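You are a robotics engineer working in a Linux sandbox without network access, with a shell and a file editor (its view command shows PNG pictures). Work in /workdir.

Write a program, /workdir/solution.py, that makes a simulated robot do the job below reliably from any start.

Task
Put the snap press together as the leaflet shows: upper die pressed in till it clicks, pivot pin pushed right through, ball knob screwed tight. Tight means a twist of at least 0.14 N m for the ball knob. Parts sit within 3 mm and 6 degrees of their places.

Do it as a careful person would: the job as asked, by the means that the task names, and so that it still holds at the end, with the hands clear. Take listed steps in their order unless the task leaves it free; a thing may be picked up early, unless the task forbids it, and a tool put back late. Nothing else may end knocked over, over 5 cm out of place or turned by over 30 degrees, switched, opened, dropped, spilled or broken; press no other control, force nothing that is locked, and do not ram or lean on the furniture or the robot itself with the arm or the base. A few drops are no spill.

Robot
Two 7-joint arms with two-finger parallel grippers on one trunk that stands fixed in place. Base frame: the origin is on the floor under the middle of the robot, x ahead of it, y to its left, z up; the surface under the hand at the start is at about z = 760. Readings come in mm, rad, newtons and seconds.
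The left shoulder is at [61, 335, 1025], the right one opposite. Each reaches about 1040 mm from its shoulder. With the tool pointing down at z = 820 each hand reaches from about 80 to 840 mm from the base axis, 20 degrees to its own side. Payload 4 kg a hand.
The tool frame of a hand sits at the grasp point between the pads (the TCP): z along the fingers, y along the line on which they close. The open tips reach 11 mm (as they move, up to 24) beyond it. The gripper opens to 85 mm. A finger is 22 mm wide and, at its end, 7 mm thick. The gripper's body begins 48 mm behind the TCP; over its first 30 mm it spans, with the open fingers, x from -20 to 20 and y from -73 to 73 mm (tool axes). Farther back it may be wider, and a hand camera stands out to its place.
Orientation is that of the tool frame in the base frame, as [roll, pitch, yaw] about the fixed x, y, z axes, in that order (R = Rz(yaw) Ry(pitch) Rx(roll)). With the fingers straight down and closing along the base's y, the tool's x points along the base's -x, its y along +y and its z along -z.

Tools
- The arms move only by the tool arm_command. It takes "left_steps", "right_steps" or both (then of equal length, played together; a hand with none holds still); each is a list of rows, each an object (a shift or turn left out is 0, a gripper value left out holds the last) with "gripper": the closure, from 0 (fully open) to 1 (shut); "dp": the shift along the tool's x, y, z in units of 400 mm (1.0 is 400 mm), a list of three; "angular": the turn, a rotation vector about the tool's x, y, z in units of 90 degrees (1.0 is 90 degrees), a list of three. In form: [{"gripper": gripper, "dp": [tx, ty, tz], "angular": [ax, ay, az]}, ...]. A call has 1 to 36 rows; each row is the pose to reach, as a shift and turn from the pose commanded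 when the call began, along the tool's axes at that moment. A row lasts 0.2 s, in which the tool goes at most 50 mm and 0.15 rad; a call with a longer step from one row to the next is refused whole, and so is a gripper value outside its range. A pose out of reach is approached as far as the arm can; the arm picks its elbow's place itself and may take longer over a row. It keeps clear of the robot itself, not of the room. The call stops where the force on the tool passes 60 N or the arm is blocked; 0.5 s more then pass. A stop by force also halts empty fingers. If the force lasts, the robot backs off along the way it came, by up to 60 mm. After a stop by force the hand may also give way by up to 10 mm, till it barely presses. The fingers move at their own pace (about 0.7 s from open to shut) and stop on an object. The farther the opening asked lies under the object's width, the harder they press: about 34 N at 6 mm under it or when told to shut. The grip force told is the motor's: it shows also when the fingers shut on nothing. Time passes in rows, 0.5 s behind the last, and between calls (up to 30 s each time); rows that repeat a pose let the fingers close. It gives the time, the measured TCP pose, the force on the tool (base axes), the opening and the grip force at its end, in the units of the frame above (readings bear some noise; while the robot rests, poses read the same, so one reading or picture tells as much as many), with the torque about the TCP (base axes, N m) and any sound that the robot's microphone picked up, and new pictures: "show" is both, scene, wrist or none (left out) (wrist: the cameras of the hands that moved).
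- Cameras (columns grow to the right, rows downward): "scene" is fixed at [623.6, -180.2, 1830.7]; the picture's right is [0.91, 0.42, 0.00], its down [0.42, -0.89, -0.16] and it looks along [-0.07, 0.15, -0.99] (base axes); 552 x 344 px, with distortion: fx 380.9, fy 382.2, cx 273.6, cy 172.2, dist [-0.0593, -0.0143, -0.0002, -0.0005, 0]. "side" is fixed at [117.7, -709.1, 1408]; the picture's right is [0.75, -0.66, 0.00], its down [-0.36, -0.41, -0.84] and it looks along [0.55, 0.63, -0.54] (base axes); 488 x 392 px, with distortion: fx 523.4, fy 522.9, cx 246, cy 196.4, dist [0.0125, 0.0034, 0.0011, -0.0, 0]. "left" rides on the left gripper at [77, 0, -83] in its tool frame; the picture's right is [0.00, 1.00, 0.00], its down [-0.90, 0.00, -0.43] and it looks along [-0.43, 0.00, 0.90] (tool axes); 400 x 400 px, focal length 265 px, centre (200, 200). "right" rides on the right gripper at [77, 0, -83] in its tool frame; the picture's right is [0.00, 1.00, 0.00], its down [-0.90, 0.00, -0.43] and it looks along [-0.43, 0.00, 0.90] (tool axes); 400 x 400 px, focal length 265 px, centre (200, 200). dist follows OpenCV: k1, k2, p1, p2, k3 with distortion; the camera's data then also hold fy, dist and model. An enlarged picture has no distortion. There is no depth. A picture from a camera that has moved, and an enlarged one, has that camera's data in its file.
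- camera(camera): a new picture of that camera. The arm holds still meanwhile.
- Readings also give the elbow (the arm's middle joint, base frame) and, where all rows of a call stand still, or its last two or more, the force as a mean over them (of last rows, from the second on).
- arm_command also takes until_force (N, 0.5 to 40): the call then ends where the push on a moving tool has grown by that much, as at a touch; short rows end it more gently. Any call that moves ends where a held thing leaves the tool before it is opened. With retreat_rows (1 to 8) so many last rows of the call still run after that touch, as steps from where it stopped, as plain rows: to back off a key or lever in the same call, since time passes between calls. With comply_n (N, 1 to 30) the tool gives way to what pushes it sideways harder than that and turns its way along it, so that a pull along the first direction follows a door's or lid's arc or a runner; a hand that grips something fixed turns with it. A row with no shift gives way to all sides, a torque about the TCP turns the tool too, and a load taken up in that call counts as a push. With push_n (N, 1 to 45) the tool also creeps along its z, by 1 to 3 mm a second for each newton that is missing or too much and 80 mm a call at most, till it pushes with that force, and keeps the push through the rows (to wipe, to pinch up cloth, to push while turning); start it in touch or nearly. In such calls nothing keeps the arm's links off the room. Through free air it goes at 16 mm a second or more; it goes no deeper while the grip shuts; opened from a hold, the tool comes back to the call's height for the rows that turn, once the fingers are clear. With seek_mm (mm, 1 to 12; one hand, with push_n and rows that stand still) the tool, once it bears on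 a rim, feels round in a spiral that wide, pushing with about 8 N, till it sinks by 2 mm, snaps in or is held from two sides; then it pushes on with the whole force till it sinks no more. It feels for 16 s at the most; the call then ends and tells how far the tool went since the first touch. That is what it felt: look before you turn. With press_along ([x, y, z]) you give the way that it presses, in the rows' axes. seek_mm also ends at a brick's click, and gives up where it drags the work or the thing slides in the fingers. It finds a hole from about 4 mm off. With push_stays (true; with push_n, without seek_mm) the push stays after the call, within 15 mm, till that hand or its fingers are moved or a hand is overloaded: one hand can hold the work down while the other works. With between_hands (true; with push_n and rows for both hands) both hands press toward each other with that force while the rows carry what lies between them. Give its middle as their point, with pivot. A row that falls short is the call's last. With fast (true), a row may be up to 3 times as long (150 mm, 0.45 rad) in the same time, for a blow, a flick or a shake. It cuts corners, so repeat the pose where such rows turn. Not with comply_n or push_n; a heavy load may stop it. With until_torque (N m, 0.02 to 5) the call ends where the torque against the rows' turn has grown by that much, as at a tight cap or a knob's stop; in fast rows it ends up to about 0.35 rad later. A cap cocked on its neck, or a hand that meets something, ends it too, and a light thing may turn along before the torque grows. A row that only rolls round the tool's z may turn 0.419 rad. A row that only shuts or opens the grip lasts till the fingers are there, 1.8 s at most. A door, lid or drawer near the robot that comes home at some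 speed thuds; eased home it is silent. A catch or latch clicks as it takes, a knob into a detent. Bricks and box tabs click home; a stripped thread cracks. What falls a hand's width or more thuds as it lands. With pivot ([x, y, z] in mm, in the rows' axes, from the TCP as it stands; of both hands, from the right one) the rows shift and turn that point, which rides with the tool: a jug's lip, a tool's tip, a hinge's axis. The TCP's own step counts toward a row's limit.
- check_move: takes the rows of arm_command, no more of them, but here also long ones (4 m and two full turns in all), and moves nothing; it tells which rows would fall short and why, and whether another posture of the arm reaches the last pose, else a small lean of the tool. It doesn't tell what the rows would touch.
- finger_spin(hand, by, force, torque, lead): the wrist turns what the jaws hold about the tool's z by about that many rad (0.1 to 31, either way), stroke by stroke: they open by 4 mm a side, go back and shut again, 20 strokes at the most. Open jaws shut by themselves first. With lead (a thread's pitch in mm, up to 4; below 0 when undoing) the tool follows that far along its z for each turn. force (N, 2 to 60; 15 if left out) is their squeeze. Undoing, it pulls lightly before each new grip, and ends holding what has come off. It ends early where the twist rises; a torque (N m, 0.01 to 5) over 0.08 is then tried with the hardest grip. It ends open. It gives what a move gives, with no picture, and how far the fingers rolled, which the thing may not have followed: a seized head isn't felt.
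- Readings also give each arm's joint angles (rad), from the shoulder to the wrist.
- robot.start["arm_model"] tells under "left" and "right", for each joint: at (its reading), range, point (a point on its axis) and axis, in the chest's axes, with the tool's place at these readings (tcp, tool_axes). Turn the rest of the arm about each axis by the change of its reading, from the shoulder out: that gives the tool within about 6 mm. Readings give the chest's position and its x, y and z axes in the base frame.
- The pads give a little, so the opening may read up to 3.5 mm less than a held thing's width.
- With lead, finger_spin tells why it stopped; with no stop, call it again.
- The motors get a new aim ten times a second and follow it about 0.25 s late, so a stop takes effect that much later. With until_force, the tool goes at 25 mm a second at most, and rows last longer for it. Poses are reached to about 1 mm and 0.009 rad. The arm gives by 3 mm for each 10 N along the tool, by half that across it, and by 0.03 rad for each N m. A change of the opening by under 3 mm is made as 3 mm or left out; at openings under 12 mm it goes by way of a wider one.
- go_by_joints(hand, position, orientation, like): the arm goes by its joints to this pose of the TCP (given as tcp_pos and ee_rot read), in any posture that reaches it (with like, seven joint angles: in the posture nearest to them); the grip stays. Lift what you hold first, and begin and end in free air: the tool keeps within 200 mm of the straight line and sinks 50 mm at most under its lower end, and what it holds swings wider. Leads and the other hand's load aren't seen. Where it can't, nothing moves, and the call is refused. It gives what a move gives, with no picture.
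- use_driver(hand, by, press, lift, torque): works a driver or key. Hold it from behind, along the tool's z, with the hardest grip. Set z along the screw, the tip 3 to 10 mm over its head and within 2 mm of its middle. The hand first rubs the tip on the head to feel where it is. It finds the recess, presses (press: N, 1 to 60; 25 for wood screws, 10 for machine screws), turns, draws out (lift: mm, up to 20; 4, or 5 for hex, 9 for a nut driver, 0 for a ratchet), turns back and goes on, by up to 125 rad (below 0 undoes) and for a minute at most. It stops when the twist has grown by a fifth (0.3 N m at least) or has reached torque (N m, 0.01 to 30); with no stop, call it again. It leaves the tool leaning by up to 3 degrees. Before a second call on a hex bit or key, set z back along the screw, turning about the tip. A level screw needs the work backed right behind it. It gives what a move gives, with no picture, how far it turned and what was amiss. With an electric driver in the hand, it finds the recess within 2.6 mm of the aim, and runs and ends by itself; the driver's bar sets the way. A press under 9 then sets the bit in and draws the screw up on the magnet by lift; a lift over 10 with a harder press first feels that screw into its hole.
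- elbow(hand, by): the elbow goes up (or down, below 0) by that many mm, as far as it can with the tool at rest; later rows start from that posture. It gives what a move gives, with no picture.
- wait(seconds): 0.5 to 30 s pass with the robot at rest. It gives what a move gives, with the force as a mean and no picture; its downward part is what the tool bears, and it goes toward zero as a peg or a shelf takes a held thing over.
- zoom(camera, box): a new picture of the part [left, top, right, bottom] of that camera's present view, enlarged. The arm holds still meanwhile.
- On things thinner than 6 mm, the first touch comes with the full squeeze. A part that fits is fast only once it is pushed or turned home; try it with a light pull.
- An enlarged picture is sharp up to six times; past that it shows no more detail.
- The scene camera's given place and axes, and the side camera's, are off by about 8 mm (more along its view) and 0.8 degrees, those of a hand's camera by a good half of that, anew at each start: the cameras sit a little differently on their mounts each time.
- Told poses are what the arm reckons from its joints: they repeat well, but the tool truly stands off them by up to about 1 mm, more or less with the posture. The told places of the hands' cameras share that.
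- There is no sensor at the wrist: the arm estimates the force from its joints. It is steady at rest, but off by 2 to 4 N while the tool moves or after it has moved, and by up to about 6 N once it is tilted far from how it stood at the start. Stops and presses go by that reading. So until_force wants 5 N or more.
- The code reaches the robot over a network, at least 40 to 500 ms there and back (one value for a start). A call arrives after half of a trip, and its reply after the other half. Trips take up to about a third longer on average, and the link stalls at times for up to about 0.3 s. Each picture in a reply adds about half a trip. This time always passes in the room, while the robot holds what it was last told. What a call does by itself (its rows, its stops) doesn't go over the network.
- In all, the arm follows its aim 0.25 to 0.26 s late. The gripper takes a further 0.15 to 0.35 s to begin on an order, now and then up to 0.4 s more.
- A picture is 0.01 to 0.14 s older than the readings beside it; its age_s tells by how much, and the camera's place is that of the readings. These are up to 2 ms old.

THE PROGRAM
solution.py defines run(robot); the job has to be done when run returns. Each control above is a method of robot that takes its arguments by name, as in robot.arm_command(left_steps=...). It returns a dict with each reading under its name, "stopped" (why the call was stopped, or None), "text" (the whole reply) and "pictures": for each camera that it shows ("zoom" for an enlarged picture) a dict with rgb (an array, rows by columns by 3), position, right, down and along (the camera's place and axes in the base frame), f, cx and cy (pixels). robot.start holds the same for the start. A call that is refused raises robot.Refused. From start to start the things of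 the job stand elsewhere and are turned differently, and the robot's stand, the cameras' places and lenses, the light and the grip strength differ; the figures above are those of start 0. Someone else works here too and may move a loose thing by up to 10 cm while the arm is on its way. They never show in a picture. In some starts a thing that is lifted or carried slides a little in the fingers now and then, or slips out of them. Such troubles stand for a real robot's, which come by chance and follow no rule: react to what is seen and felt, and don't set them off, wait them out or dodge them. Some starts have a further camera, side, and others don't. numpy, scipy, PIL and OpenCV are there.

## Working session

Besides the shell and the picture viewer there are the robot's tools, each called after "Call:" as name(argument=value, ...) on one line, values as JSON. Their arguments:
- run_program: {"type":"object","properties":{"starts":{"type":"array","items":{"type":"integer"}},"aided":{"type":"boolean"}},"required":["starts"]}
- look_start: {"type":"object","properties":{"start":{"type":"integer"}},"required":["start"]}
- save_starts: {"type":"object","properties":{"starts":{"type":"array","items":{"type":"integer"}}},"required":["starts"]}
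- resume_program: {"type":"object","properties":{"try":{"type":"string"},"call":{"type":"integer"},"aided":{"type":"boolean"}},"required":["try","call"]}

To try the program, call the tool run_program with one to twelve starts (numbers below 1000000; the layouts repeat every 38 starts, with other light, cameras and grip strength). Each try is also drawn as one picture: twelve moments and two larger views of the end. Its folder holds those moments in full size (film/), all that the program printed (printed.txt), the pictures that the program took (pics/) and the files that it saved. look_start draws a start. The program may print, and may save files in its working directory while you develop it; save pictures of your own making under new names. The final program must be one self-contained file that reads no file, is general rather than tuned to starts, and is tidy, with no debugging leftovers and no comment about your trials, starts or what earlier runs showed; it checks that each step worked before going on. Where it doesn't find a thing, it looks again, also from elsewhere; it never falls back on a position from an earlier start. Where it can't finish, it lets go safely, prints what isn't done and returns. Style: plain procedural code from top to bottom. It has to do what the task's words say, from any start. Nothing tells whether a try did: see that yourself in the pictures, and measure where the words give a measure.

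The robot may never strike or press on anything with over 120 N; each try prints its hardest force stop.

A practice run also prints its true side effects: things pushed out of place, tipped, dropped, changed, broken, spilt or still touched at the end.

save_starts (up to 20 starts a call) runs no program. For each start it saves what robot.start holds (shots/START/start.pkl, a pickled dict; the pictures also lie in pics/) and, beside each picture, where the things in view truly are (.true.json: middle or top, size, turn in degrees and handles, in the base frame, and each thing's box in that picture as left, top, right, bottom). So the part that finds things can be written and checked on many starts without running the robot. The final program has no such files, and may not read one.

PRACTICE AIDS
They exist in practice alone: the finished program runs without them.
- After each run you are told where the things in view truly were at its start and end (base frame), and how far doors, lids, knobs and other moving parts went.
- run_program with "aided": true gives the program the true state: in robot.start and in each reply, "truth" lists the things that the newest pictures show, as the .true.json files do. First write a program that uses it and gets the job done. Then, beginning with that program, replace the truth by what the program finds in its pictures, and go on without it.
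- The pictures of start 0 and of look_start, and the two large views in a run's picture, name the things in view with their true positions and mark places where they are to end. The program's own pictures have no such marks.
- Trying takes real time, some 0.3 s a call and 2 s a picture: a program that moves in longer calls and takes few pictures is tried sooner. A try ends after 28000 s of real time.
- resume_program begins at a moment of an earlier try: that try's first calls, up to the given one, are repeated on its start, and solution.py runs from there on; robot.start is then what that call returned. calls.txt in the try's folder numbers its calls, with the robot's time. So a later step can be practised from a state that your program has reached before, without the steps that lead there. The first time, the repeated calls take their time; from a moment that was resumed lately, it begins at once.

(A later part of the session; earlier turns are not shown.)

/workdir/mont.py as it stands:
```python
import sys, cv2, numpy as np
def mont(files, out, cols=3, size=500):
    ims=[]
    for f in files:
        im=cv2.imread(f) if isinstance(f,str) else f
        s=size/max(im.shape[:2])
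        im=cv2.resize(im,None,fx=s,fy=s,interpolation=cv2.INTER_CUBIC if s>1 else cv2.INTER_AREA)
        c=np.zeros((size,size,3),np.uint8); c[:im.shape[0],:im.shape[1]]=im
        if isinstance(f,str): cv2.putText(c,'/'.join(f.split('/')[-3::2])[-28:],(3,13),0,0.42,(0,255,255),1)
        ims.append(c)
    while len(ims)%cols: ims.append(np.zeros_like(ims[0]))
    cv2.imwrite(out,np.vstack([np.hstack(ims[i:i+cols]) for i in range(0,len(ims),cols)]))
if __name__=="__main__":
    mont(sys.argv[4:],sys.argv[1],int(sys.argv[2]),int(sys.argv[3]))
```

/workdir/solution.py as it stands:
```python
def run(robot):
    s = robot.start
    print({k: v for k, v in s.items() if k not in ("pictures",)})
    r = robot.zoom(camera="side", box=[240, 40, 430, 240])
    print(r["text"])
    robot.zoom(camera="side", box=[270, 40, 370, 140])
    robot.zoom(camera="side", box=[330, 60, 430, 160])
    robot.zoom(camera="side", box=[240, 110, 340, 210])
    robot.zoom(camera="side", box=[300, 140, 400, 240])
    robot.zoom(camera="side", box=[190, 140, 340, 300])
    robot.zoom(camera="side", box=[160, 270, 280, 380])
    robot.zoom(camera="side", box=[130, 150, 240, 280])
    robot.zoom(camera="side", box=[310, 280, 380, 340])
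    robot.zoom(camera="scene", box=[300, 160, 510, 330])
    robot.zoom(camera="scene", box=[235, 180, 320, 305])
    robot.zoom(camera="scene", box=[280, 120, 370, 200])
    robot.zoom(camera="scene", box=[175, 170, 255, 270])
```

```bash
cd /workdir; python3 - <<'EOF'
import pickle, json, glob, numpy as np, cv2, os
from mont import mont
ims=[]
for s in range(20):
    st=pickle.load(open(f'shots/{s}/start.pkl','rb'))
    im=st['pictures']['scene']['rgb'][...,::-1].copy(); cv2.putText(im,str(s),(5,25),0,0.8,(0,255,255),2)
    ims.append(cv2.resize(im,(480,300)))
    T={}
    for f in glob.glob(f'shots/{s}/pics/*.true.json'):
        for t in json.load(open(f))['things']: T[t['name']]=t
    print(s, list(st['pictures']), {k:st['pictures'][k]['rgb'].shape[:2] for k in st['pictures']}, st['pictures']['scene']['position'], st['left_tcp_pos'], st['right_tcp_pos'], st['chest position'])
    print('    '+'; '.join(f"{n.split()[0][:3]}{n.split()[-1][:4]} {[int(x) for x in t['centre']]} {int(t['yaw'])}/{t['tilt']}" for n,t in T.items()))
cv2.imwrite('pics/m.png',np.vstack([np.hstack(ims[i:i+4]) for i in range(0,20,4)]))
print(st.keys(), st['pictures']['scene'].keys())
EOF
```

```text
0 ['scene', 'right', 'left', 'side'] {'scene': (344, 552), 'right': (400, 400), 'left': (400, 400), 'side': (392, 488)} [ 623.6 -180.2 1830.7] [445.9, 111.0, 1102.1] [406.2, -216.8, 1097.6] [-0.1, 0.1, 1024.7]
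    snafram [634, -166, 872] 126/0; lowdie [656, 89, 775] 101/0; retspri [482, -17, 776] -118/0; squram [718, 97, 812] -108/180; preleve [468, -221, 785] -88/0; pivpin [651, -334, 778] -131/90; uppdie [579, 84, 772] -133/180; balknob [690, 11, 804] -108/0; levrest [469, -238, 768] -88/0; dierack [704, 54, 779] -108/0; pincrad [657, -340, 769] -131/0
1 ['scene', 'right', 'left', 'side'] {'scene': (344, 552), 'right': (400, 400), 'left': (400, 400), 'side': (392, 488)} [ 358.6 -184.1 1856. ] [414.8, 198.4, 1152.1] [443.1, -121.3, 1071.9] [-0.0, 0.1, 1024.9]
    snafram [573, 75, 872] -40/0; lowdie [541, 294, 786] -57/0; retspri [482, 198, 776] 164/0; squram [516, 332, 812] -57/180; preleve [618, -180, 785] -51/0; pivpin [775, -4, 778] -73/90; uppdie [420, 130, 772] -81/180; balknob [566, 256, 804] -57/0; levrest [659, -172, 768] -40/0; dierack [541, 294, 779] -57/0
2 ['scene', 'right', 'left', 'side'] {'scene': (344, 552), 'right': (400, 400), 'left': (400, 400), 'side': (392, 488)} [ 5.9020e+02 -6.0000e-01  1.8283e+03] [385.3, 250.6, 1121.2] [452.5, -85.0, 1064.3] [-0.1, -0.1, 1024.6]
    snafram [597, 15, 872] 107/0; lowdie [711, 303, 786] -100/0; retspri [528, 209, 776] 43/0; squram [719, 348, 812] -100/180; preleve [451, -32, 779] -99/6; pivpin [577, -164, 778] -109/90; uppdie [565, 336, 772] -134/180; balknob [703, 259, 804] -100/0; levrest [448, -176, 768] -103/0; pincrad [584, -167, 769] -109/0
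3 ['scene', 'right', 'left', 'side'] {'scene': (344, 552), 'right': (400, 400), 'left': (400, 400), 'side': (392, 488)} [ 341.   103.1 1834.7] [408.3, 212.9, 1117.9] [436.3, -145.9, 1110.3] [0.1, 0.1, 1024.8]
    snafram [587, 18, 872] -94/0; lowdie [751, 199, 786] -86/0; retspri [481, -12, 776] -38/0; squram [748, 244, 812] -86/180; preleve [447, -216, 785] 62/0; pivpin [616, -181, 778] -85/90; uppdie [634, 217, 772] -78/180; balknob [754, 154, 804] -86/0; levrest [459, -217, 768] -130/0; pincrad [625, -181, 769] -85/0
4 ['scene', 'right', 'left', 'side'] {'scene': (344, 552), 'right': (400, 400), 'left': (400, 400), 'side': (392, 488)} [ 398.9    9.8 1820.5] [419.2, 189.8, 1097.3] [431.2, -160.4, 1121.0] [0.2, 0.1, 1024.9]
    snafram [630, -119, 872] -84/0; lowdie [745, 110, 786] -85/0; retspri [581, 198, 776] 115/0; squram [741, 155, 812] -85/180; preleve [447, -150, 768] 62/90; pivpin [630, -308, 778] -121/90; uppdie [667, 184, 772] -86/180; balknob [749, 65, 804] -85/0; levrest [473, -272, 768] -108/0; pincrad [637, -313, 769] -121/0
5 ['scene', 'right', 'left', 'side'] {'scene': (344, 552), 'right': (400, 400), 'left': (400, 400), 'side': (392, 488)} [ 461.1   92.1 1813.8] [411.2, 205.4, 1100.8] [404.9, -218.1, 1085.5] [-0.2, -0.1, 1024.7]
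    snafram [627, -74, 872] 171/0; lowdie [701, 141, 786] -108/0; retspri [564, 84, 776] 24/0; squram [715, 184, 812] -108/180; preleve [509, -146, 768] -88/90; pivpin [683, -194, 778] -103/90; uppdie [569, 205, 772] -109/180; balknob [687, 99, 804] -108/0; levrest [423, -222, 768] -108/0; pincrad [691, -196, 769] -103/0; dierack [701, 141, 779] -108/0
6 ['scene', 'right', 'left', 'side'] {'scene': (344, 552), 'right': (400, 400), 'left': (400, 400), 'side': (392, 488)} [ 781.5 -106.1 1792.4] [440.6, 132.1, 1134.7] [342.9, -154.8, 1164.9] [-0.1, 0.0, 1024.8]
    snafram [554, -156, 872] -178/0; lowdie [644, 155, 786] -96/0; retspri [630, -23, 776] 169/0; squram [649, 200, 812] -96/180; preleve [483, 27, 777] -141/0; pivpin [486, -335, 778] -99/90; uppdie [466, 194, 772] -90/180; balknob [639, 110, 804] -96/0; dierack [644, 155, 779] -96/0; levrest [373, -272, 768] -108/0
7 ['scene', 'right', 'left', 'side'] {'scene': (344, 552), 'right': (400, 400), 'left': (400, 400), 'side': (392, 488)} [ 671.7  -32.8 1832.7] [451.8, 82.7, 1083.5] [410.3, -207.4, 1101.3] [0.0, 0.0, 1024.7]
    snafram [615, -107, 872] -48/0; lowdie [712, 128, 786] -92/0; retspri [446, -52, 776] -68/0; squram [713, 173, 812] -92/180; preleve [443, -251, 785] -84/0; pivpin [615, -330, 778] -140/90; uppdie [617, 199, 772] -101/180; balknob [711, 83, 804] -92/0; levrest [445, -268, 768] -84/0; dierack [712, 128, 779] -92/0; pincrad [620, -337, 769] -140/0
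8 ['scene', 'right', 'left', 'side'] {'scene': (344, 552), 'right': (400, 400), 'left': (400, 400), 'side': (392, 488)} [ 334.   182.4 1866.1] [439.7, 132.7, 1130.8] [395.4, -235.9, 1123.3] [0.0, -0.0, 1024.8]
    snafram [630, -2, 872] -116/0; lowdie [684, 215, 786] -81/0; retspri [493, -51, 776] -95/0; squram [677, 259, 812] -81/180; preleve [414, -289, 777] 48/0; pivpin [659, -232, 778] -116/90; uppdie [587, 218, 772] -78/180; balknob [692, 171, 804] -81/0; levrest [423, -172, 768] -108/0; dierack [684, 215, 779] -81/0; pincrad [667, -236, 769] -116/0
9 ['scene', 'right', 'left', 'side'] {'scene': (344, 552), 'right': (400, 400), 'left': (400, 400), 'side': (392, 488)} [ 402.   113.2 1818.9] [384.4, 251.8, 1134.7] [447.1, -108.0, 1131.6] [-0.1, -0.0, 1024.8]
    snafram [655, 28, 872] 176/0; lowdie [759, 187, 786] -102/0; retspri [646, 308, 776] 154/0; squram [769, 231, 812] -102/180; preleve [503, -161, 785] -93/0; pivpin [735, -211, 778] -126/90; uppdie [567, 195, 772] -139/180; balknob [750, 143, 804] -102/0; levrest [502, -178, 768] -93/0
10 ['scene', 'right', 'left', 'side'] {'scene': (344, 552), 'right': (400, 400), 'left': (400, 400), 'side': (392, 488)} [ 322.2  130.8 1835.1] [466.0, 279.2, 1068.8] [347.7, -144.8, 1165.4] [-0.1, -0.1, 1025.0]
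    snafram [641, -29, 872] 101/0; lowdie [694, 189, 786] -105/0; retspri [573, 314, 776] 41/0; squram [705, 233, 812] -105/180; preleve [444, -267, 785] 72/0; pivpin [665, -216, 778] -126/90; uppdie [554, 155, 772] -88/180; balknob [682, 146, 804] -105/0; dierack [694, 189, 779] -105/0; levrest [430, -209, 768] -108/0
11 ['scene', 'right', 'left', 'side'] {'scene': (344, 552), 'right': (400, 400), 'left': (400, 400), 'side': (392, 488)} [ 743.  -211.9 1827.5] [433.6, 154.6, 1117.5] [419.6, -189.9, 1107.6] [-0.0, 0.2, 1024.7]
    
12 ['scene', 'right', 'left', 'side'] {'scene': (344, 552), 'right': (400, 400), 'left': (400, 400), 'side': (392, 488)} [ 829.3  -66.1 1818.6] [428.9, 165.5, 1129.9] [432.2, -156.8, 1148.5] [0.1, 0.0, 1024.9]
    snafram [670, 8, 872] 42/0; lowdie [582, 157, 786] -55/0; retspri [535, -103, 776] 145/0; squram [556, 194, 812] -55/180; preleve [763, -239, 777] 47/0; pivpin [741, -92, 778] -66/90; uppdie [394, 213, 772] -28/180; balknob [608, 120, 804] -55/0; dierack [582, 157, 779] -55/0; levrest [598, -212, 768] -63/0
13 ['scene', 'right', 'left', 'side'] {'scene': (344, 552), 'right': (400, 400), 'left': (400, 400), 'side': (392, 488)} [ 324.9   18.1 1847.7] [430.2, 162.5, 1071.4] [429.8, -163.0, 1098.5] [-0.0, -0.0, 1024.8]
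    snafram [676, -90, 872] -87/0; lowdie [760, 158, 786] -94/0; retspri [586, 178, 776] 46/0; squram [763, 203, 812] -94/180; preleve [405, -191, 768] 64/90; pivpin [701, -276, 778] -69/90; uppdie [642, 71, 772] -127/180; balknob [756, 113, 804] -94/0; levrest [473, -222, 768] -108/0; dierack [760, 158, 779] -94/0; pincrad [709, -273, 769] -69/0
14 ['scene', 'right', 'left', 'side'] {'scene': (344, 552), 'right': (400, 400), 'left': (400, 400), 'side': (392, 488)} [ 149.6 -374.7 1846.3] [541.4, 51.3, 1094.2] [441.8, -316.5, 1083.4] [0.2, -0.0, 1024.9]
    snafram [571, -111, 872] 53/0; lowdie [635, 139, 786] -101/0; retspri [393, -90, 776] 43/0; squram [643, 183, 812] -101/180; preleve [294, -350, 777] 80/0; pivpin [487, -291, 778] -107/90; uppdie [617, 34, 772] -109/180; balknob [626, 95, 804] -101/0; pincrad [495, -294, 769] -107/0; levrest [373, -272, 768] -108/0; dierack [635, 139, 779] -101/0; snaleaf [850, 2, 893] -105/0
15 ['scene', 'right', 'left', 'side'] {'scene': (344, 552), 'right': (400, 400), 'left': (400, 400), 'side': (392, 488)} [ 420.  -296.5 1798.8] [430.6, 161.1, 1070.3] [415.9, -196.6, 1125.8] [-0.2, 0.2, 1024.9]
    snafram [648, 39, 872] -54/0; lowdie [505, 261, 786] -44/0; retspri [540, -28, 776] -115/0; squram [473, 293, 812] -44/180; preleve [626, -198, 785] 131/0; pivpin [805, -98, 778] -51/90; uppdie [387, 136, 772] -80/180; balknob [537, 230, 804] -44/0; dierack [505, 261, 779] -44/0; snaleaf [738, 303, 893] -56/0; levrest [633, -239, 768] -41/0
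16 ['scene', 'right', 'left', 'side'] {'scene': (344, 552), 'right': (400, 400), 'left': (400, 400), 'side': (392, 488)} [ 848.1 -186.9 1813. ] [439.0, 135.5, 1089.5] [354.7, -124.0, 1165.7] [-0.0, 0.1, 1024.8]
    snafram [663, -32, 872] 72/0; lowdie [731, 265, 786] -89/0; retspri [533, 20, 776] 76/0; squram [730, 310, 812] -89/180; preleve [467, -238, 785] 125/0; pivpin [504, -86, 778] -106/90; uppdie [622, 184, 772] -85/180; balknob [732, 220, 804] -89/0; pincrad [512, -89, 769] -106/0; levrest [461, -220, 768] -112/0; dierack [731, 265, 779] -89/0
17 ['scene', 'right', 'left', 'side'] {'scene': (344, 552), 'right': (400, 400), 'left': (400, 400), 'side': (392, 488)} [ 522.4  -65.9 1866.9] [440.2, 133.6, 1120.7] [388.1, -246.7, 1131.3] [-0.0, -0.0, 1024.7]
    snafram [668, -139, 872] 30/0; lowdie [707, 134, 775] -86/0; retspri [554, 84, 776] 39/0; squram [768, 147, 812] -108/180; preleve [509, -289, 785] 90/0; pivpin [588, -325, 778] -109/90; uppdie [632, 120, 772] -109/180; balknob [740, 61, 804] -108/0; levrest [506, -327, 768] -93/0; pincrad [596, -328, 769] -109/0
18 ['scene', 'right', 'left', 'side'] {'scene': (344, 552), 'right': (400, 400), 'left': (400, 400), 'side': (392, 488)} [ 696.4  -59.4 1820.3] [436.2, 146.3, 1144.1] [417.5, -192.4, 1161.4] [-0.1, 0.0, 1024.7]
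    snafram [509, -96, 872] -91/0; lowdie [660, 102, 786] -101/0; retspri [553, 241, 776] -139/0; squram [669, 146, 812] -101/180; preleve [329, -284, 768] -99/90; pivpin [515, -261, 778] -88/90; uppdie [579, 92, 772] -140/180; balknob [652, 58, 804] -101/0; levrest [403, -305, 768] -106/0; pincrad [524, -261, 769] -88/0; dierack [660, 102, 779] -101/0
19 ['scene', 'right', 'left', 'side'] {'scene': (344, 552), 'right': (400, 400), 'left': (400, 400), 'side': (392, 488)} [ 671.2  -72.2 1840.1] [449.7, 99.3, 1114.2] [440.5, -319.9, 1110.0] [0.2, 0.3, 1024.8]
    snafram [467, -26, 872] -83/0; lowdie [620, 153, 775] 167/0; retspri [513, -191, 776] -62/0; squram [668, 192, 812] -90/180; preleve [401, -302, 785] -81/0; pivpin [566, -330, 778] -70/90; uppdie [506, 178, 772] -115/180; balknob [669, 102, 804] -90/0; levrest [404, -318, 768] -81/0; pincrad [575, -328, 769] -70/0; dierack [669, 147, 779] -90/0
dict_keys(['stopped', 'text', 'time_s', 'left_tcp_pos', 'left_ee_rot', 'left_ft_force', 'left_wrist_torque', 'left_opening', 'left_finger_force', 'left_joint angles', 'left_elbow', 'right_tcp_pos', 'right_ee_rot', 'right_ft_force', 'right_wrist_torque', 'right_opening', 'right_finger_force', 'right_joint angles', 'right_elbow', 'chest position', 'chest axes', 'pictures', 'arm_model']) dict_keys(['position', 'right', 'down', 'along', 'f', 'cx', 'cy', 'fy', 'dist', 'model', 'age_s', 'rgb'])
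```

View /workdir/pics/m.png

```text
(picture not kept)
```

```bash
cd /workdir; mkdir -p dev; cat > dev/base0.py <<'EOF'
import numpy as np, pickle
from scipy.spatial.transform import Rotation as Rot
S = {}
CAM_P = np.array([77., 0, -83]); 
_a=np.array([-0.43,0,0.903]); _a/=np.linalg.norm(_a); _r=np.array([0,1.,0]); _d=np.cross(_a,_r)
CAM_R = np.stack([_r,_d,_a],1)
def unit(v): v=np.asarray(v,float); return v/np.linalg.norm(v)
def note(r):
    S['r']=r
    return r
def pose(h):
    r=S['r']; return np.array(r[h+'_tcp_pos']), Rot.from_euler('xyz', r[h+'_ee_rot']).as_matrix()
def rows_to(h,p,R,grip=None,mm=45,rad=0.13):
    p0,R0=pose(h)
    dp=R0.T@(np.asarray(p)-p0); rv=Rot.from_matrix(R0.T@R).as_rotvec()
    n=int(max(1,np.ceil(np.linalg.norm(dp)/mm),np.ceil(np.linalg.norm(rv)/rad)))
    rows=[dict(dp=list(dp*(i+1)/n/400),angular=list(rv*(i+1)/n/(np.pi/2))) for i in range(n)]
    if grip is not None:
        for r in rows: r['gripper']=grip
    return rows
def move(robot,h,p,R,grip=None,mm=45,rad=0.13,**kw):
    rows=rows_to(h,p,R,grip,mm,rad)
    r=note(robot.arm_command(**{h+'_steps':rows[:36]},**kw))
    if r['stopped']: print('STOP',r['stopped'])
    return r
def joints(robot,h,p,R,**kw):
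    return note(robot.go_by_joints(hand=h,position=list(map(float,p)),orientation=list(Rot.from_matrix(R).as_euler('xyz')),**kw))
def look_pose(target,az,el,dist):
    """camera at azimuth az (deg, direction of view), looking down by el; camera above the fingers"""
    az,el=np.radians([az,el])
    a=np.array([np.cos(az)*np.cos(el),np.sin(az)*np.cos(el),-np.sin(el)])
    r=np.array([np.sin(az),-np.cos(az),0]); d=np.cross(a,r)
    Rc=np.stack([r,d,a],1); R=Rc@CAM_R.T
    return np.asarray(target)-a*dist-R@CAM_P, R
def proj(pic,P):
    q=(np.atleast_2d(P)-np.array(pic['position']))@np.array([pic['right'],pic['down'],pic['along']]).T
    return np.stack([pic['cx']+pic['f']*q[:,0]/q[:,2],pic['cy']+pic['f']*q[:,1]/q[:,2]],1)
def zoom_at(robot,h,P,half):
    p,R=pose(h); q=CAM_R.T@(R.T@(np.asarray(P)-p)-CAM_P)
    u,v=200+265*q[:2]/q[2]; w=max(33.4,265*half/q[2])
    u=np.clip(u,w,400-w); v=np.clip(v,w,400-w)
    r=robot.zoom(camera=h,box=[float(u-w),float(v-w),float(u+w),float(v+w)])
    pic=r['pictures']['zoom']; pic['tcp']=pose(h); pic['hand']=h
    S.setdefault('pics',[]).append(pic)
    return pic
def Rz(a): return Rot.from_euler('z',a,degrees=True).as_matrix()
DOWN=np.diag([-1.,1,-1])
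EOF
cat > dev/e1.py <<'EOF'
def run(robot):
    note(robot.start)
    for cam in ('left','right'):
        pic=robot.start['pictures'][cam]; p,R=pose(cam)
        print(R.T@(np.array(pic['position'])-p), R.T@np.array(pic['along']))
    r=move(robot,'left',[380,330,1120],DOWN); print(r['text'])
    r=note(robot.check_move(right_steps=rows_to('right',[900,-400,1100],Rz(170)@DOWN))) if False else robot.check_move(right_steps=rows_to('right',[1100,-400,1100],Rz(170)@DOWN)); print(r)
    # leaflet
    L=np.array([900,-140,893.])
    p,R=look_pose(L,-18,35,330)
    print(p)
    try:
        r=joints(robot,'right',p,R); print(r['text'])
    except robot.Refused as e: print(e)
    robot.camera(camera='right')
    for v in (110,170,230,290):
        for u in (80,160,240,320):
            robot.zoom(camera='right',box=[u-45,v-45,u+45,v+45])
EOF
cat dev/base0.py dev/e1.py > solution.py
```

```text
(no output)
```

Call:
run_program(starts=[0], aided=true)

```text
start 0: the program ran to its end; ended at 20 s after 20 calls; force stops 0; side effects: none; picture: runs/004_start0/film.png
truly, at the start (base frame, mm): snap press frame middle [634.0, -166.0, 872.0], turned 126.0 degrees; lower die middle [656.0, 89.0, 775.0], turned 101.0 degrees; return spring middle [482.0, -17.0, 776.0], turned -118.0 degrees; square ram middle [718.0, 97.0, 812.0], turned -108.0 degrees; press lever middle [468.0, -221.0, 785.0], turned -88.0 degrees; pivot pin middle [651.0, -334.0, 778.0], turned -131.0 degrees; upper die middle [579.0, 84.0, 772.0], turned -133.0 degrees; ball knob middle [690.0, 11.0, 804.0], turned -108.0 degrees; lever rest middle [469.0, -238.0, 768.0], turned -88.0 degrees; die rack middle [704.0, 54.0, 779.0], turned -108.0 degrees; pin cradle middle [657.0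, -340.0, 769.0], turned -131.0 degrees
truly, at the end (base frame, mm): snap press frame middle [782.0, -59.0, 795.0], turned 125.0 degrees; lower die middle [656.0, 89.0, 775.0], turned 101.0 degrees; return spring middle [482.0, -17.0, 776.0], turned -118.0 degrees; square ram middle [718.0, 97.0, 812.0], turned -108.0 degrees; press lever middle [468.0, -221.0, 785.0], turned -88.0 degrees; pivot pin middle [651.0, -334.0, 778.0], turned -131.0 degrees; upper die middle [579.0, 84.0, 772.0], turned -133.0 degrees; ball knob middle [690.0, 12.0, 804.0], turned -105.0 degrees; die rack middle [704.0, 54.0, 779.0], turned -108.0 degrees; snap press leaflet middle [988.0, -68.0, 893.0], turned -96.0 degrees; pin cradle middle [657.0, -340.0, 769.0], turned -131.0 degrees; lever rest middle [469.0, -238.0, 768.0], turned -88.0 degrees
.052 rad; no clear posture reaches the last pose from here)', 'right hand would fall short': 'row 6, 7, 8, 9, 10, 11, 12, 13, 14, 15, 16, 17, 18, 19, 20, 21, 22, 23 (row 6: joint 6, 7 at its end (1 is at the shoulder); short by 12.0 mm and 0.052 rad; no clear posture reaches the last pose from here)', 'truth': [{'name': 'snap press frame', 'centre': [634.0, -166.0, 872.0], 'size': [210.0, 100.0, 223.0], 'yaw': 126.0, 'tilt': 0, 'foot_top_z': [760.0, 983.0]}, {'name': 'lower die', 'centre': [656.0, 89.0, 775.0], 'size': [24.0, 24.0, 31.0], 'yaw': 101.0, 'tilt': 0, 'foot_top_z': [760.0, 791.0]}, {'name': 'return spring', 'centre': [482.0, -17.0, 776.0], 'size': [31.0, 31.0, 32.0], 'yaw': -118.0, 'tilt': 0, 'foot_top_z': [760.0, 792.0]}, {'name': 'square ram', 'centre': [718.0, 97.0, 812.0], 'size': [33.0, 33.0, 93.0], 'yaw': -108.0, 'tilt': 180, 'foot_top_z': [766.0, 859.0]}, {'name': 'press lever', 'centre': [468.0, -221.0, 785.0], 'size':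 [214.0, 18.0, 34.0], 'yaw': -88.0, 'tilt': 0, 'foot_top_z': [768.0, 802.0]}, {'name': 'pivot pin', 'centre': [651.0, -334.0, 778.0], 'size': [18.0, 18.0, 50.0], 'yaw': -131.0, 'tilt': 90, 'foot_top_z': [767.0, 788.0]}, {'name': 'upper die', 'centre': [579.0, 84.0, 772.0], 'size': [22.0, 22.0, 25.0], 'yaw': -133.0, 'tilt': 180, 'foot_top_z': [760.0, 785.0]}, {'name': 'ball knob', 'centre': [690.0, 11.0, 804.0], 'size': [36.0, 36.0, 37.0], 'yaw': -108.0, 'tilt': 0, 'foot_top_z': [786.0, 823.0]}, {'name': 'lever rest', 'centre': [469.0, -238.0, 768.0], 'size': [150.0, 70.0, 16.0], 'yaw': -88.0, 'tilt': 0, 'foot_top_z': [760.0, 776.0]}, {'name': 'pin cradle', 'centre': [657.0, -340.0, 769.0], 'size': [40.0, 40.0, 19.0], 'yaw': -131.0, 'tilt': 0, 'foot_top_z': [760.0, 779.0]}], 'pictures': {}}
[708.62412946 -77.81821028 992.59305913]
time_s: 17.3
left_tcp_pos: [380.0, 330.4, 1120.1]
left_ee_rot: [-3.141, 0.0, -3.141]
left_ft_force: [-0.7, 0.9, -0.8]
left_wrist_torque: [0.14, -0.12, 0.04]
left_opening: 85.2
left_finger_force: 0.1
left_joint angles: [-1.072, 0.093, -1.154, 1.581, 0.084, 1.524, 3.058]
left_elbow: [68.0, 362.9, 1443.9]
right_tcp_pos: [708.7, -77.8, 992.3]
right_ee_rot: [3.14, -1.407, -0.313]
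right_ft_force: [-1.3, 1.3, -4.7]
right_wrist_torque: [-0.23, -0.79, -0.15]
right_opening: 85.2
right_finger_force: 0.1
right_joint angles: [0.464, 0.932, -0.499, 1.66, 2.072, 1.461, -2.421]
right_elbow: [362.9, -185.0, 1278.0]
chest position: [-0.1, 0.1, 1024.7]
chest axes: [[1.0, 0.0, 0.0], [0.0, 1.0, 0.0], [0.0, 0.0, 1.0]]
```

View /workdir/runs/004_start0/film.png

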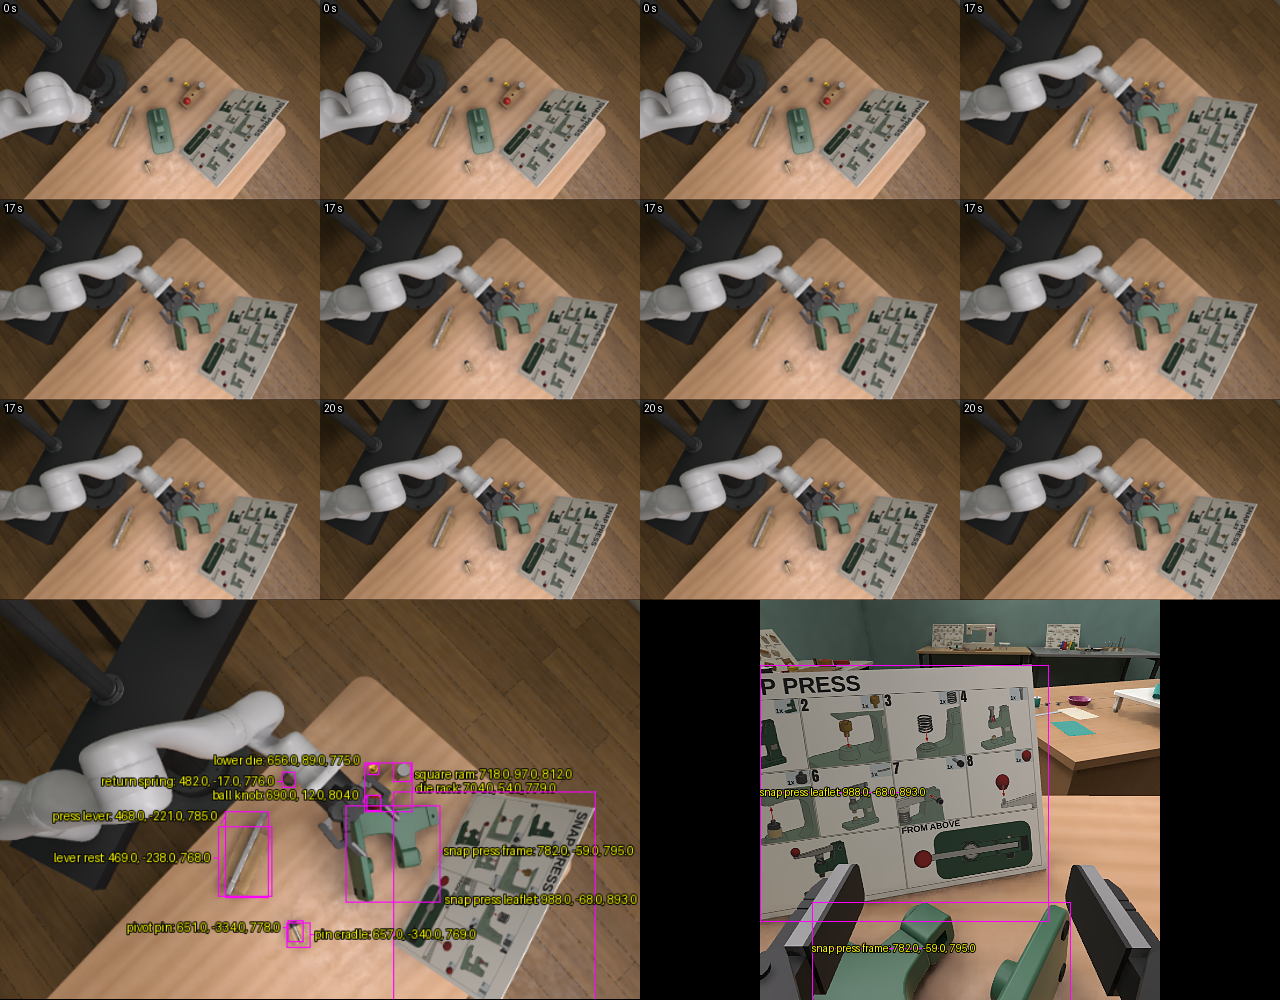

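```bash
cd /workdir; head -c 900 runs/004_start0/printed.txt; python3 mont.py pics/m.png 4 400 runs/004_start0/pics/*zoom.png; ls runs/004_start0/pics | head -20
```

```text
[ 77.10028279  -0.50367428 -83.29971612] [-4.29399984e-01  3.80739999e-04  9.03099933e-01]
[ 76.93494813  -0.17171946 -82.55394763] [-4.29195426e-01  3.21695687e-04  9.03160165e-01]
time_s: 2.9
left_tcp_pos: [380.0, 330.6, 1120.2]
left_ee_rot: [-3.141, 0.0, -3.141]
left_ft_force: [-1.4, 0.5, -0.3]
left_wrist_torque: [0.04, -0.22, 0.05]
left_opening: 85.2
left_finger_force: 0.0
left_joint angles: [-1.075, 0.093, -1.155, 1.581, 0.084, 1.522, 3.06]
left_elbow: [68.0, 362.9, 1443.9]
right_tcp_pos: [406.2, -216.8, 1097.5]
right_ee_rot: [-3.141, 0.002, 3.14]
right_ft_force: [-0.4, 0.2, 0.3]
right_wrist_torque: [0.0, -0.1, -0.02]
right_opening: 85.2
right_finger_force: 0.1
right_joint angles: [-0.665, 0.469, -1.506, 1.534, 0.469, 1.574, 2.309]
right_elbow: [198.0, -453.0, 1403.0]
left joints allow a turn about the tool's z of: [1.047, -6.109]
chest position: [-0.1, 0.1, 1024.7]
chest axes: [[1.000_left.json
000_left.png
000_right.json
000_right.png
000_scene.json
000_scene.png
000_side.json
000_side.png
005_right.json
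005_right.png
006_zoom.json
006_zoom.png
007_zoom.json
007_zoom.png
008_zoom.json
008_zoom.png
009_zoom.json
009_zoom.png
010_zoom.json
010_zoom.png
```

View /workdir/pics/m.png

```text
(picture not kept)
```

```bash
cd /workdir
cat > dev/kin0.py <<'EOF'
import numpy as np
from scipy.spatial.transform import Rotation as Rot
def skew(a): return np.array([[0,-a[2],a[1]],[a[2],0,-a[0]],[-a[1],a[0],0]])
def make_arm(start,h):
    m=start['arm_model'][h]; c=np.array(start['chest position'])
    ax=np.array(m['axis']); ax/=np.linalg.norm(ax,axis=1)[:,None]
    return dict(at=np.array(m['at']),rng=np.array(m['range']),pt=np.array(m['point'])+c,ax=ax,tcp=np.array(m['tcp'])+c,
                R=Rot.from_matrix(np.array(m['tool_axes']).T).as_matrix(),K=np.array([skew(a) for a in ax]))
def fk(A,q):
    q=np.atleast_2d(q); n=len(q); R=np.tile(np.eye(3),(n,1,1)); t=np.zeros((n,3)); P=[];X=[]
    for j in range(7):
        P.append(R@A['pt'][j]+t); X.append(R@A['ax'][j])
        d=(q[:,j]-A['at'][j])[:,None,None]; K=A['K'][j]
        R=R@(np.eye(3)+np.sin(d)*K+(1-np.cos(d))*(K@K)); t=P[-1]-R@A['pt'][j]
    return R@A['tcp']+t,R@A['R'],np.stack(P,1),np.stack(X,1)
def ik(A,p,R,q,it=40,margin=0.05):
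    q=np.array(np.atleast_2d(q),float)
    for i in range(it):
        pp,RR,P,X=fk(A,q)
        e=np.hstack([(p-pp)/300,Rot.from_matrix(R@RR.transpose(0,2,1)).as_rotvec()])
        J=np.concatenate([np.cross(X,pp[:,None]-P)/300,X],2).transpose(0,2,1)
        dq=(J.transpose(0,2,1)@np.linalg.solve(J@J.transpose(0,2,1)+1e-3*np.eye(6),e[...,None]))[...,0]
        dq/=np.maximum(1,np.abs(dq).max(1,keepdims=True)/0.5)
        q=np.clip(q+dq,A['rng'][:,0]+margin,A['rng'][:,1]-margin)
    return q,np.linalg.norm(e,axis=1)<3e-3
EOF
python3 - <<'EOF'
import pickle,sys; sys.path.insert(0,'dev')
from kin0 import *
np.set_printoptions(precision=1,suppress=True,linewidth=150)
for s in (0,1,2):
  st=pickle.load(open(f'shots/{s}/start.pkl','rb'))
  for h in ('left','right'):
    A=make_arm(st,h)
    p,R,P,X=fk(A,np.zeros(7)); print(h,p, R[0].round(2).tolist()); print(P[0].T); 
    if s==0: print(X[0].T)
st=pickle.load(open(f'shots/0/start.pkl','rb'))
print(fk(make_arm(st,'right'),[0.464, 0.932, -0.499, 1.66, 2.072, 1.461, -2.421])[0])
print([np.round(pickle.load(open(f'shots/{s}/start.pkl','rb'))[h+'_joint angles'],1).tolist() for s in range(8) for h in ('left','right')])
EOF
```

```text
left [[  59.9  328.7 2069.3]] [[-1.0, 0.0, 0.0], [-0.0, -1.0, -0.0], [0.0, -0.0, 1.0]]
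[[  59.9   59.9   59.9   59.9   59.9   59.9   59.9]
 [ 330.1  335.5  341.9  335.5  329.1  328.9  328.7]
 [ 896.3 1024.7 1235.1 1445.5 1653.9 1759.8 1927.2]]
[[ 0. -0.  0. -0.  0. -0.  0.]
 [ 0.  1. -0.  1. -0.  1. -0.]
 [-1.  0.  1.  0.  1.  0.  1.]]
right [[  59.7 -328.6 2069.2]] [[-1.0, 0.0, 0.0], [-0.0, -1.0, -0.0], [0.0, -0.0, 1.0]]
[[  59.9   59.9   59.9   59.9   59.9   59.9   59.8]
 [-329.9 -335.2 -341.7 -335.3 -329.  -328.8 -328.6]
 [ 896.3 1024.7 1235.1 1445.4 1653.9 1759.7 1927.2]]
[[ 0.  0.  0. -0.  0. -0. -0.]
 [ 0.  1.  0.  1. -0.  1.  0.]
 [ 1.  0. -1.  0. -1.  0. -1.]]
left [[  60.   328.8 2069.5]] [[-1.0, 0.0, 0.0], [-0.0, -1.0, 0.0], [0.0, 0.0, 1.0]]
[[  60.    60.    60.    60.    60.1   60.    60. ]
 [ 330.1  335.5  341.8  335.4  329.1  328.9  328.8]
 [ 896.5 1024.9 1235.3 1445.6 1654.1 1760.  1927.5]]
right [[  60.  -328.4 2069.5]] [[-1.0, 0.0, 0.0], [-0.0, -1.0, 0.0], [0.0, 0.0, 1.0]]
[[  60.    60.    59.9   60.    60.1   60.1   60.1]
 [-329.9 -335.3 -341.7 -335.3 -328.9 -328.8 -328.5]
 [ 896.5 1024.9 1235.3 1445.7 1654.1 1760.  1927.4]]
left [[  60.   328.4 2069.3]] [[-1.0, 0.0, 0.0], [-0.0, -1.0, -0.0], [0.0, -0.0, 1.0]]
[[  59.9   59.9   59.9   59.9   60.    60.    60. ]
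 [ 329.9  335.3  341.7  335.3  328.9  328.7  328.5]
 [ 896.2 1024.6 1235.  1445.4 1653.8 1759.8 1927.2]]
right [[  59.9 -328.8 2069.2]] [[-1.0, -0.0, -0.0], [0.0, -1.0, 0.0], [-0.0, 0.0, 1.0]]
[[  59.9   59.9   59.9   59.9   59.9   59.9   59.9]
 [-330.1 -335.4 -341.9 -335.5 -329.1 -328.9 -328.8]
 [ 896.2 1024.6 1235.  1445.4 1653.8 1759.7 1927.2]]
[[708.5 -78.2 992. ]]
[[0.2, 0.4, -0.5, 1.3, 0.2, 1.5, 2.5], [-0.7, 0.5, -1.5, 1.5, 0.5, 1.6, 2.3], [-0.3, 0.2, -0.8, 1.3, 0.2, 1.6, 2.6], [0.2, 0.3, -0.5, 1.4, 0.2, 1.4, 2.5], [-0.4, 0.1, -0.7, 1.5, 0.1, 1.5, 2.8], [0.3, 0.4, -0.4, 1.3, 0.1, 1.4, 2.5], [-0.2, 0.2, -0.7, 1.5, 0.1, 1.5, 2.7], [0.0, 0.3, -0.6, 1.3, 0.2, 1.5, 2.5], [-0.4, 0.3, -1.1, 1.5, 0.3, 1.5, 2.5], [0.0, 0.3, -0.6, 1.3, 0.2, 1.6, 2.6], [-0.1, 0.2, -0.5, 1.5, 0.1, 1.5, 2.7], [-0.6, 0.3, -1.3, 1.6, 0.3, 1.5, 2.5], [0.1, 0.3, -0.5, 1.2, 0.2, 1.6, 2.5], [0.2, 0.1, -0.4, 1.4, 0.0, 1.7, 2.6], [0.3, 0.4, -0.4, 1.3, 0.1, 1.5, 2.5], [-0.5, 0.3, -1.2, 1.5, 0.3, 1.5, 2.5]]
```

```bash
cd /workdir; cat > dev/e2.py <<'EOF'
def side_zoom(robot,P,half,tag):
    pic=robot.start['pictures']['side']; u,v=proj(pic,P)[0]
    d=(np.array(P)-pic['position'])@pic['along']; w=pic['f']*half/d
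    r=robot.zoom(camera='side',box=[float(u-w),float(v-w*0.8),float(u+w),float(v+w*0.8)])
    z=r['pictures']['zoom']; z['tcp']=pose('right'); z['tag']=tag; z['open']=S['r']['right_opening']; S.setdefault('pics',[]).append(z)
def run(robot):
    note(robot.start)
    move(robot,'left',[330,330,1120],DOWN)
    cam=np.array(robot.start['pictures']['side']['position'])
    p=np.array([560,-200,1080.]); v=unit(cam-(p+[0,0,60]))
    z=unit(np.array([0,0,-1.])+v*v[2])
    for tag in ('x','y'):
        if tag=='x': x=v; y=np.cross(z,x)
        else: y=v; x=np.cross(y,z)
        R=np.stack([x,y,z],1)
        r=joints(robot,'right',p,R); print(r['text'])
        side_zoom(robot,p-z*130,230,tag)
        for g in (0,0.5,0.75,1):
            r=note(robot.arm_command(right_steps=[dict(gripper=g)]*3)); print(g,r['right_opening'],r['right_finger_force'])
            side_zoom(robot,p-z*35,100,tag)
            if tag=='x': robot.camera(camera='right')
        note(robot.arm_command(right_steps=[dict(gripper=0)]*3))
    pickle.dump(S['pics'],open('pics.pkl','wb'))
EOF
cat dev/base0.py dev/e2.py > solution.py
```

```text
(no output)
```

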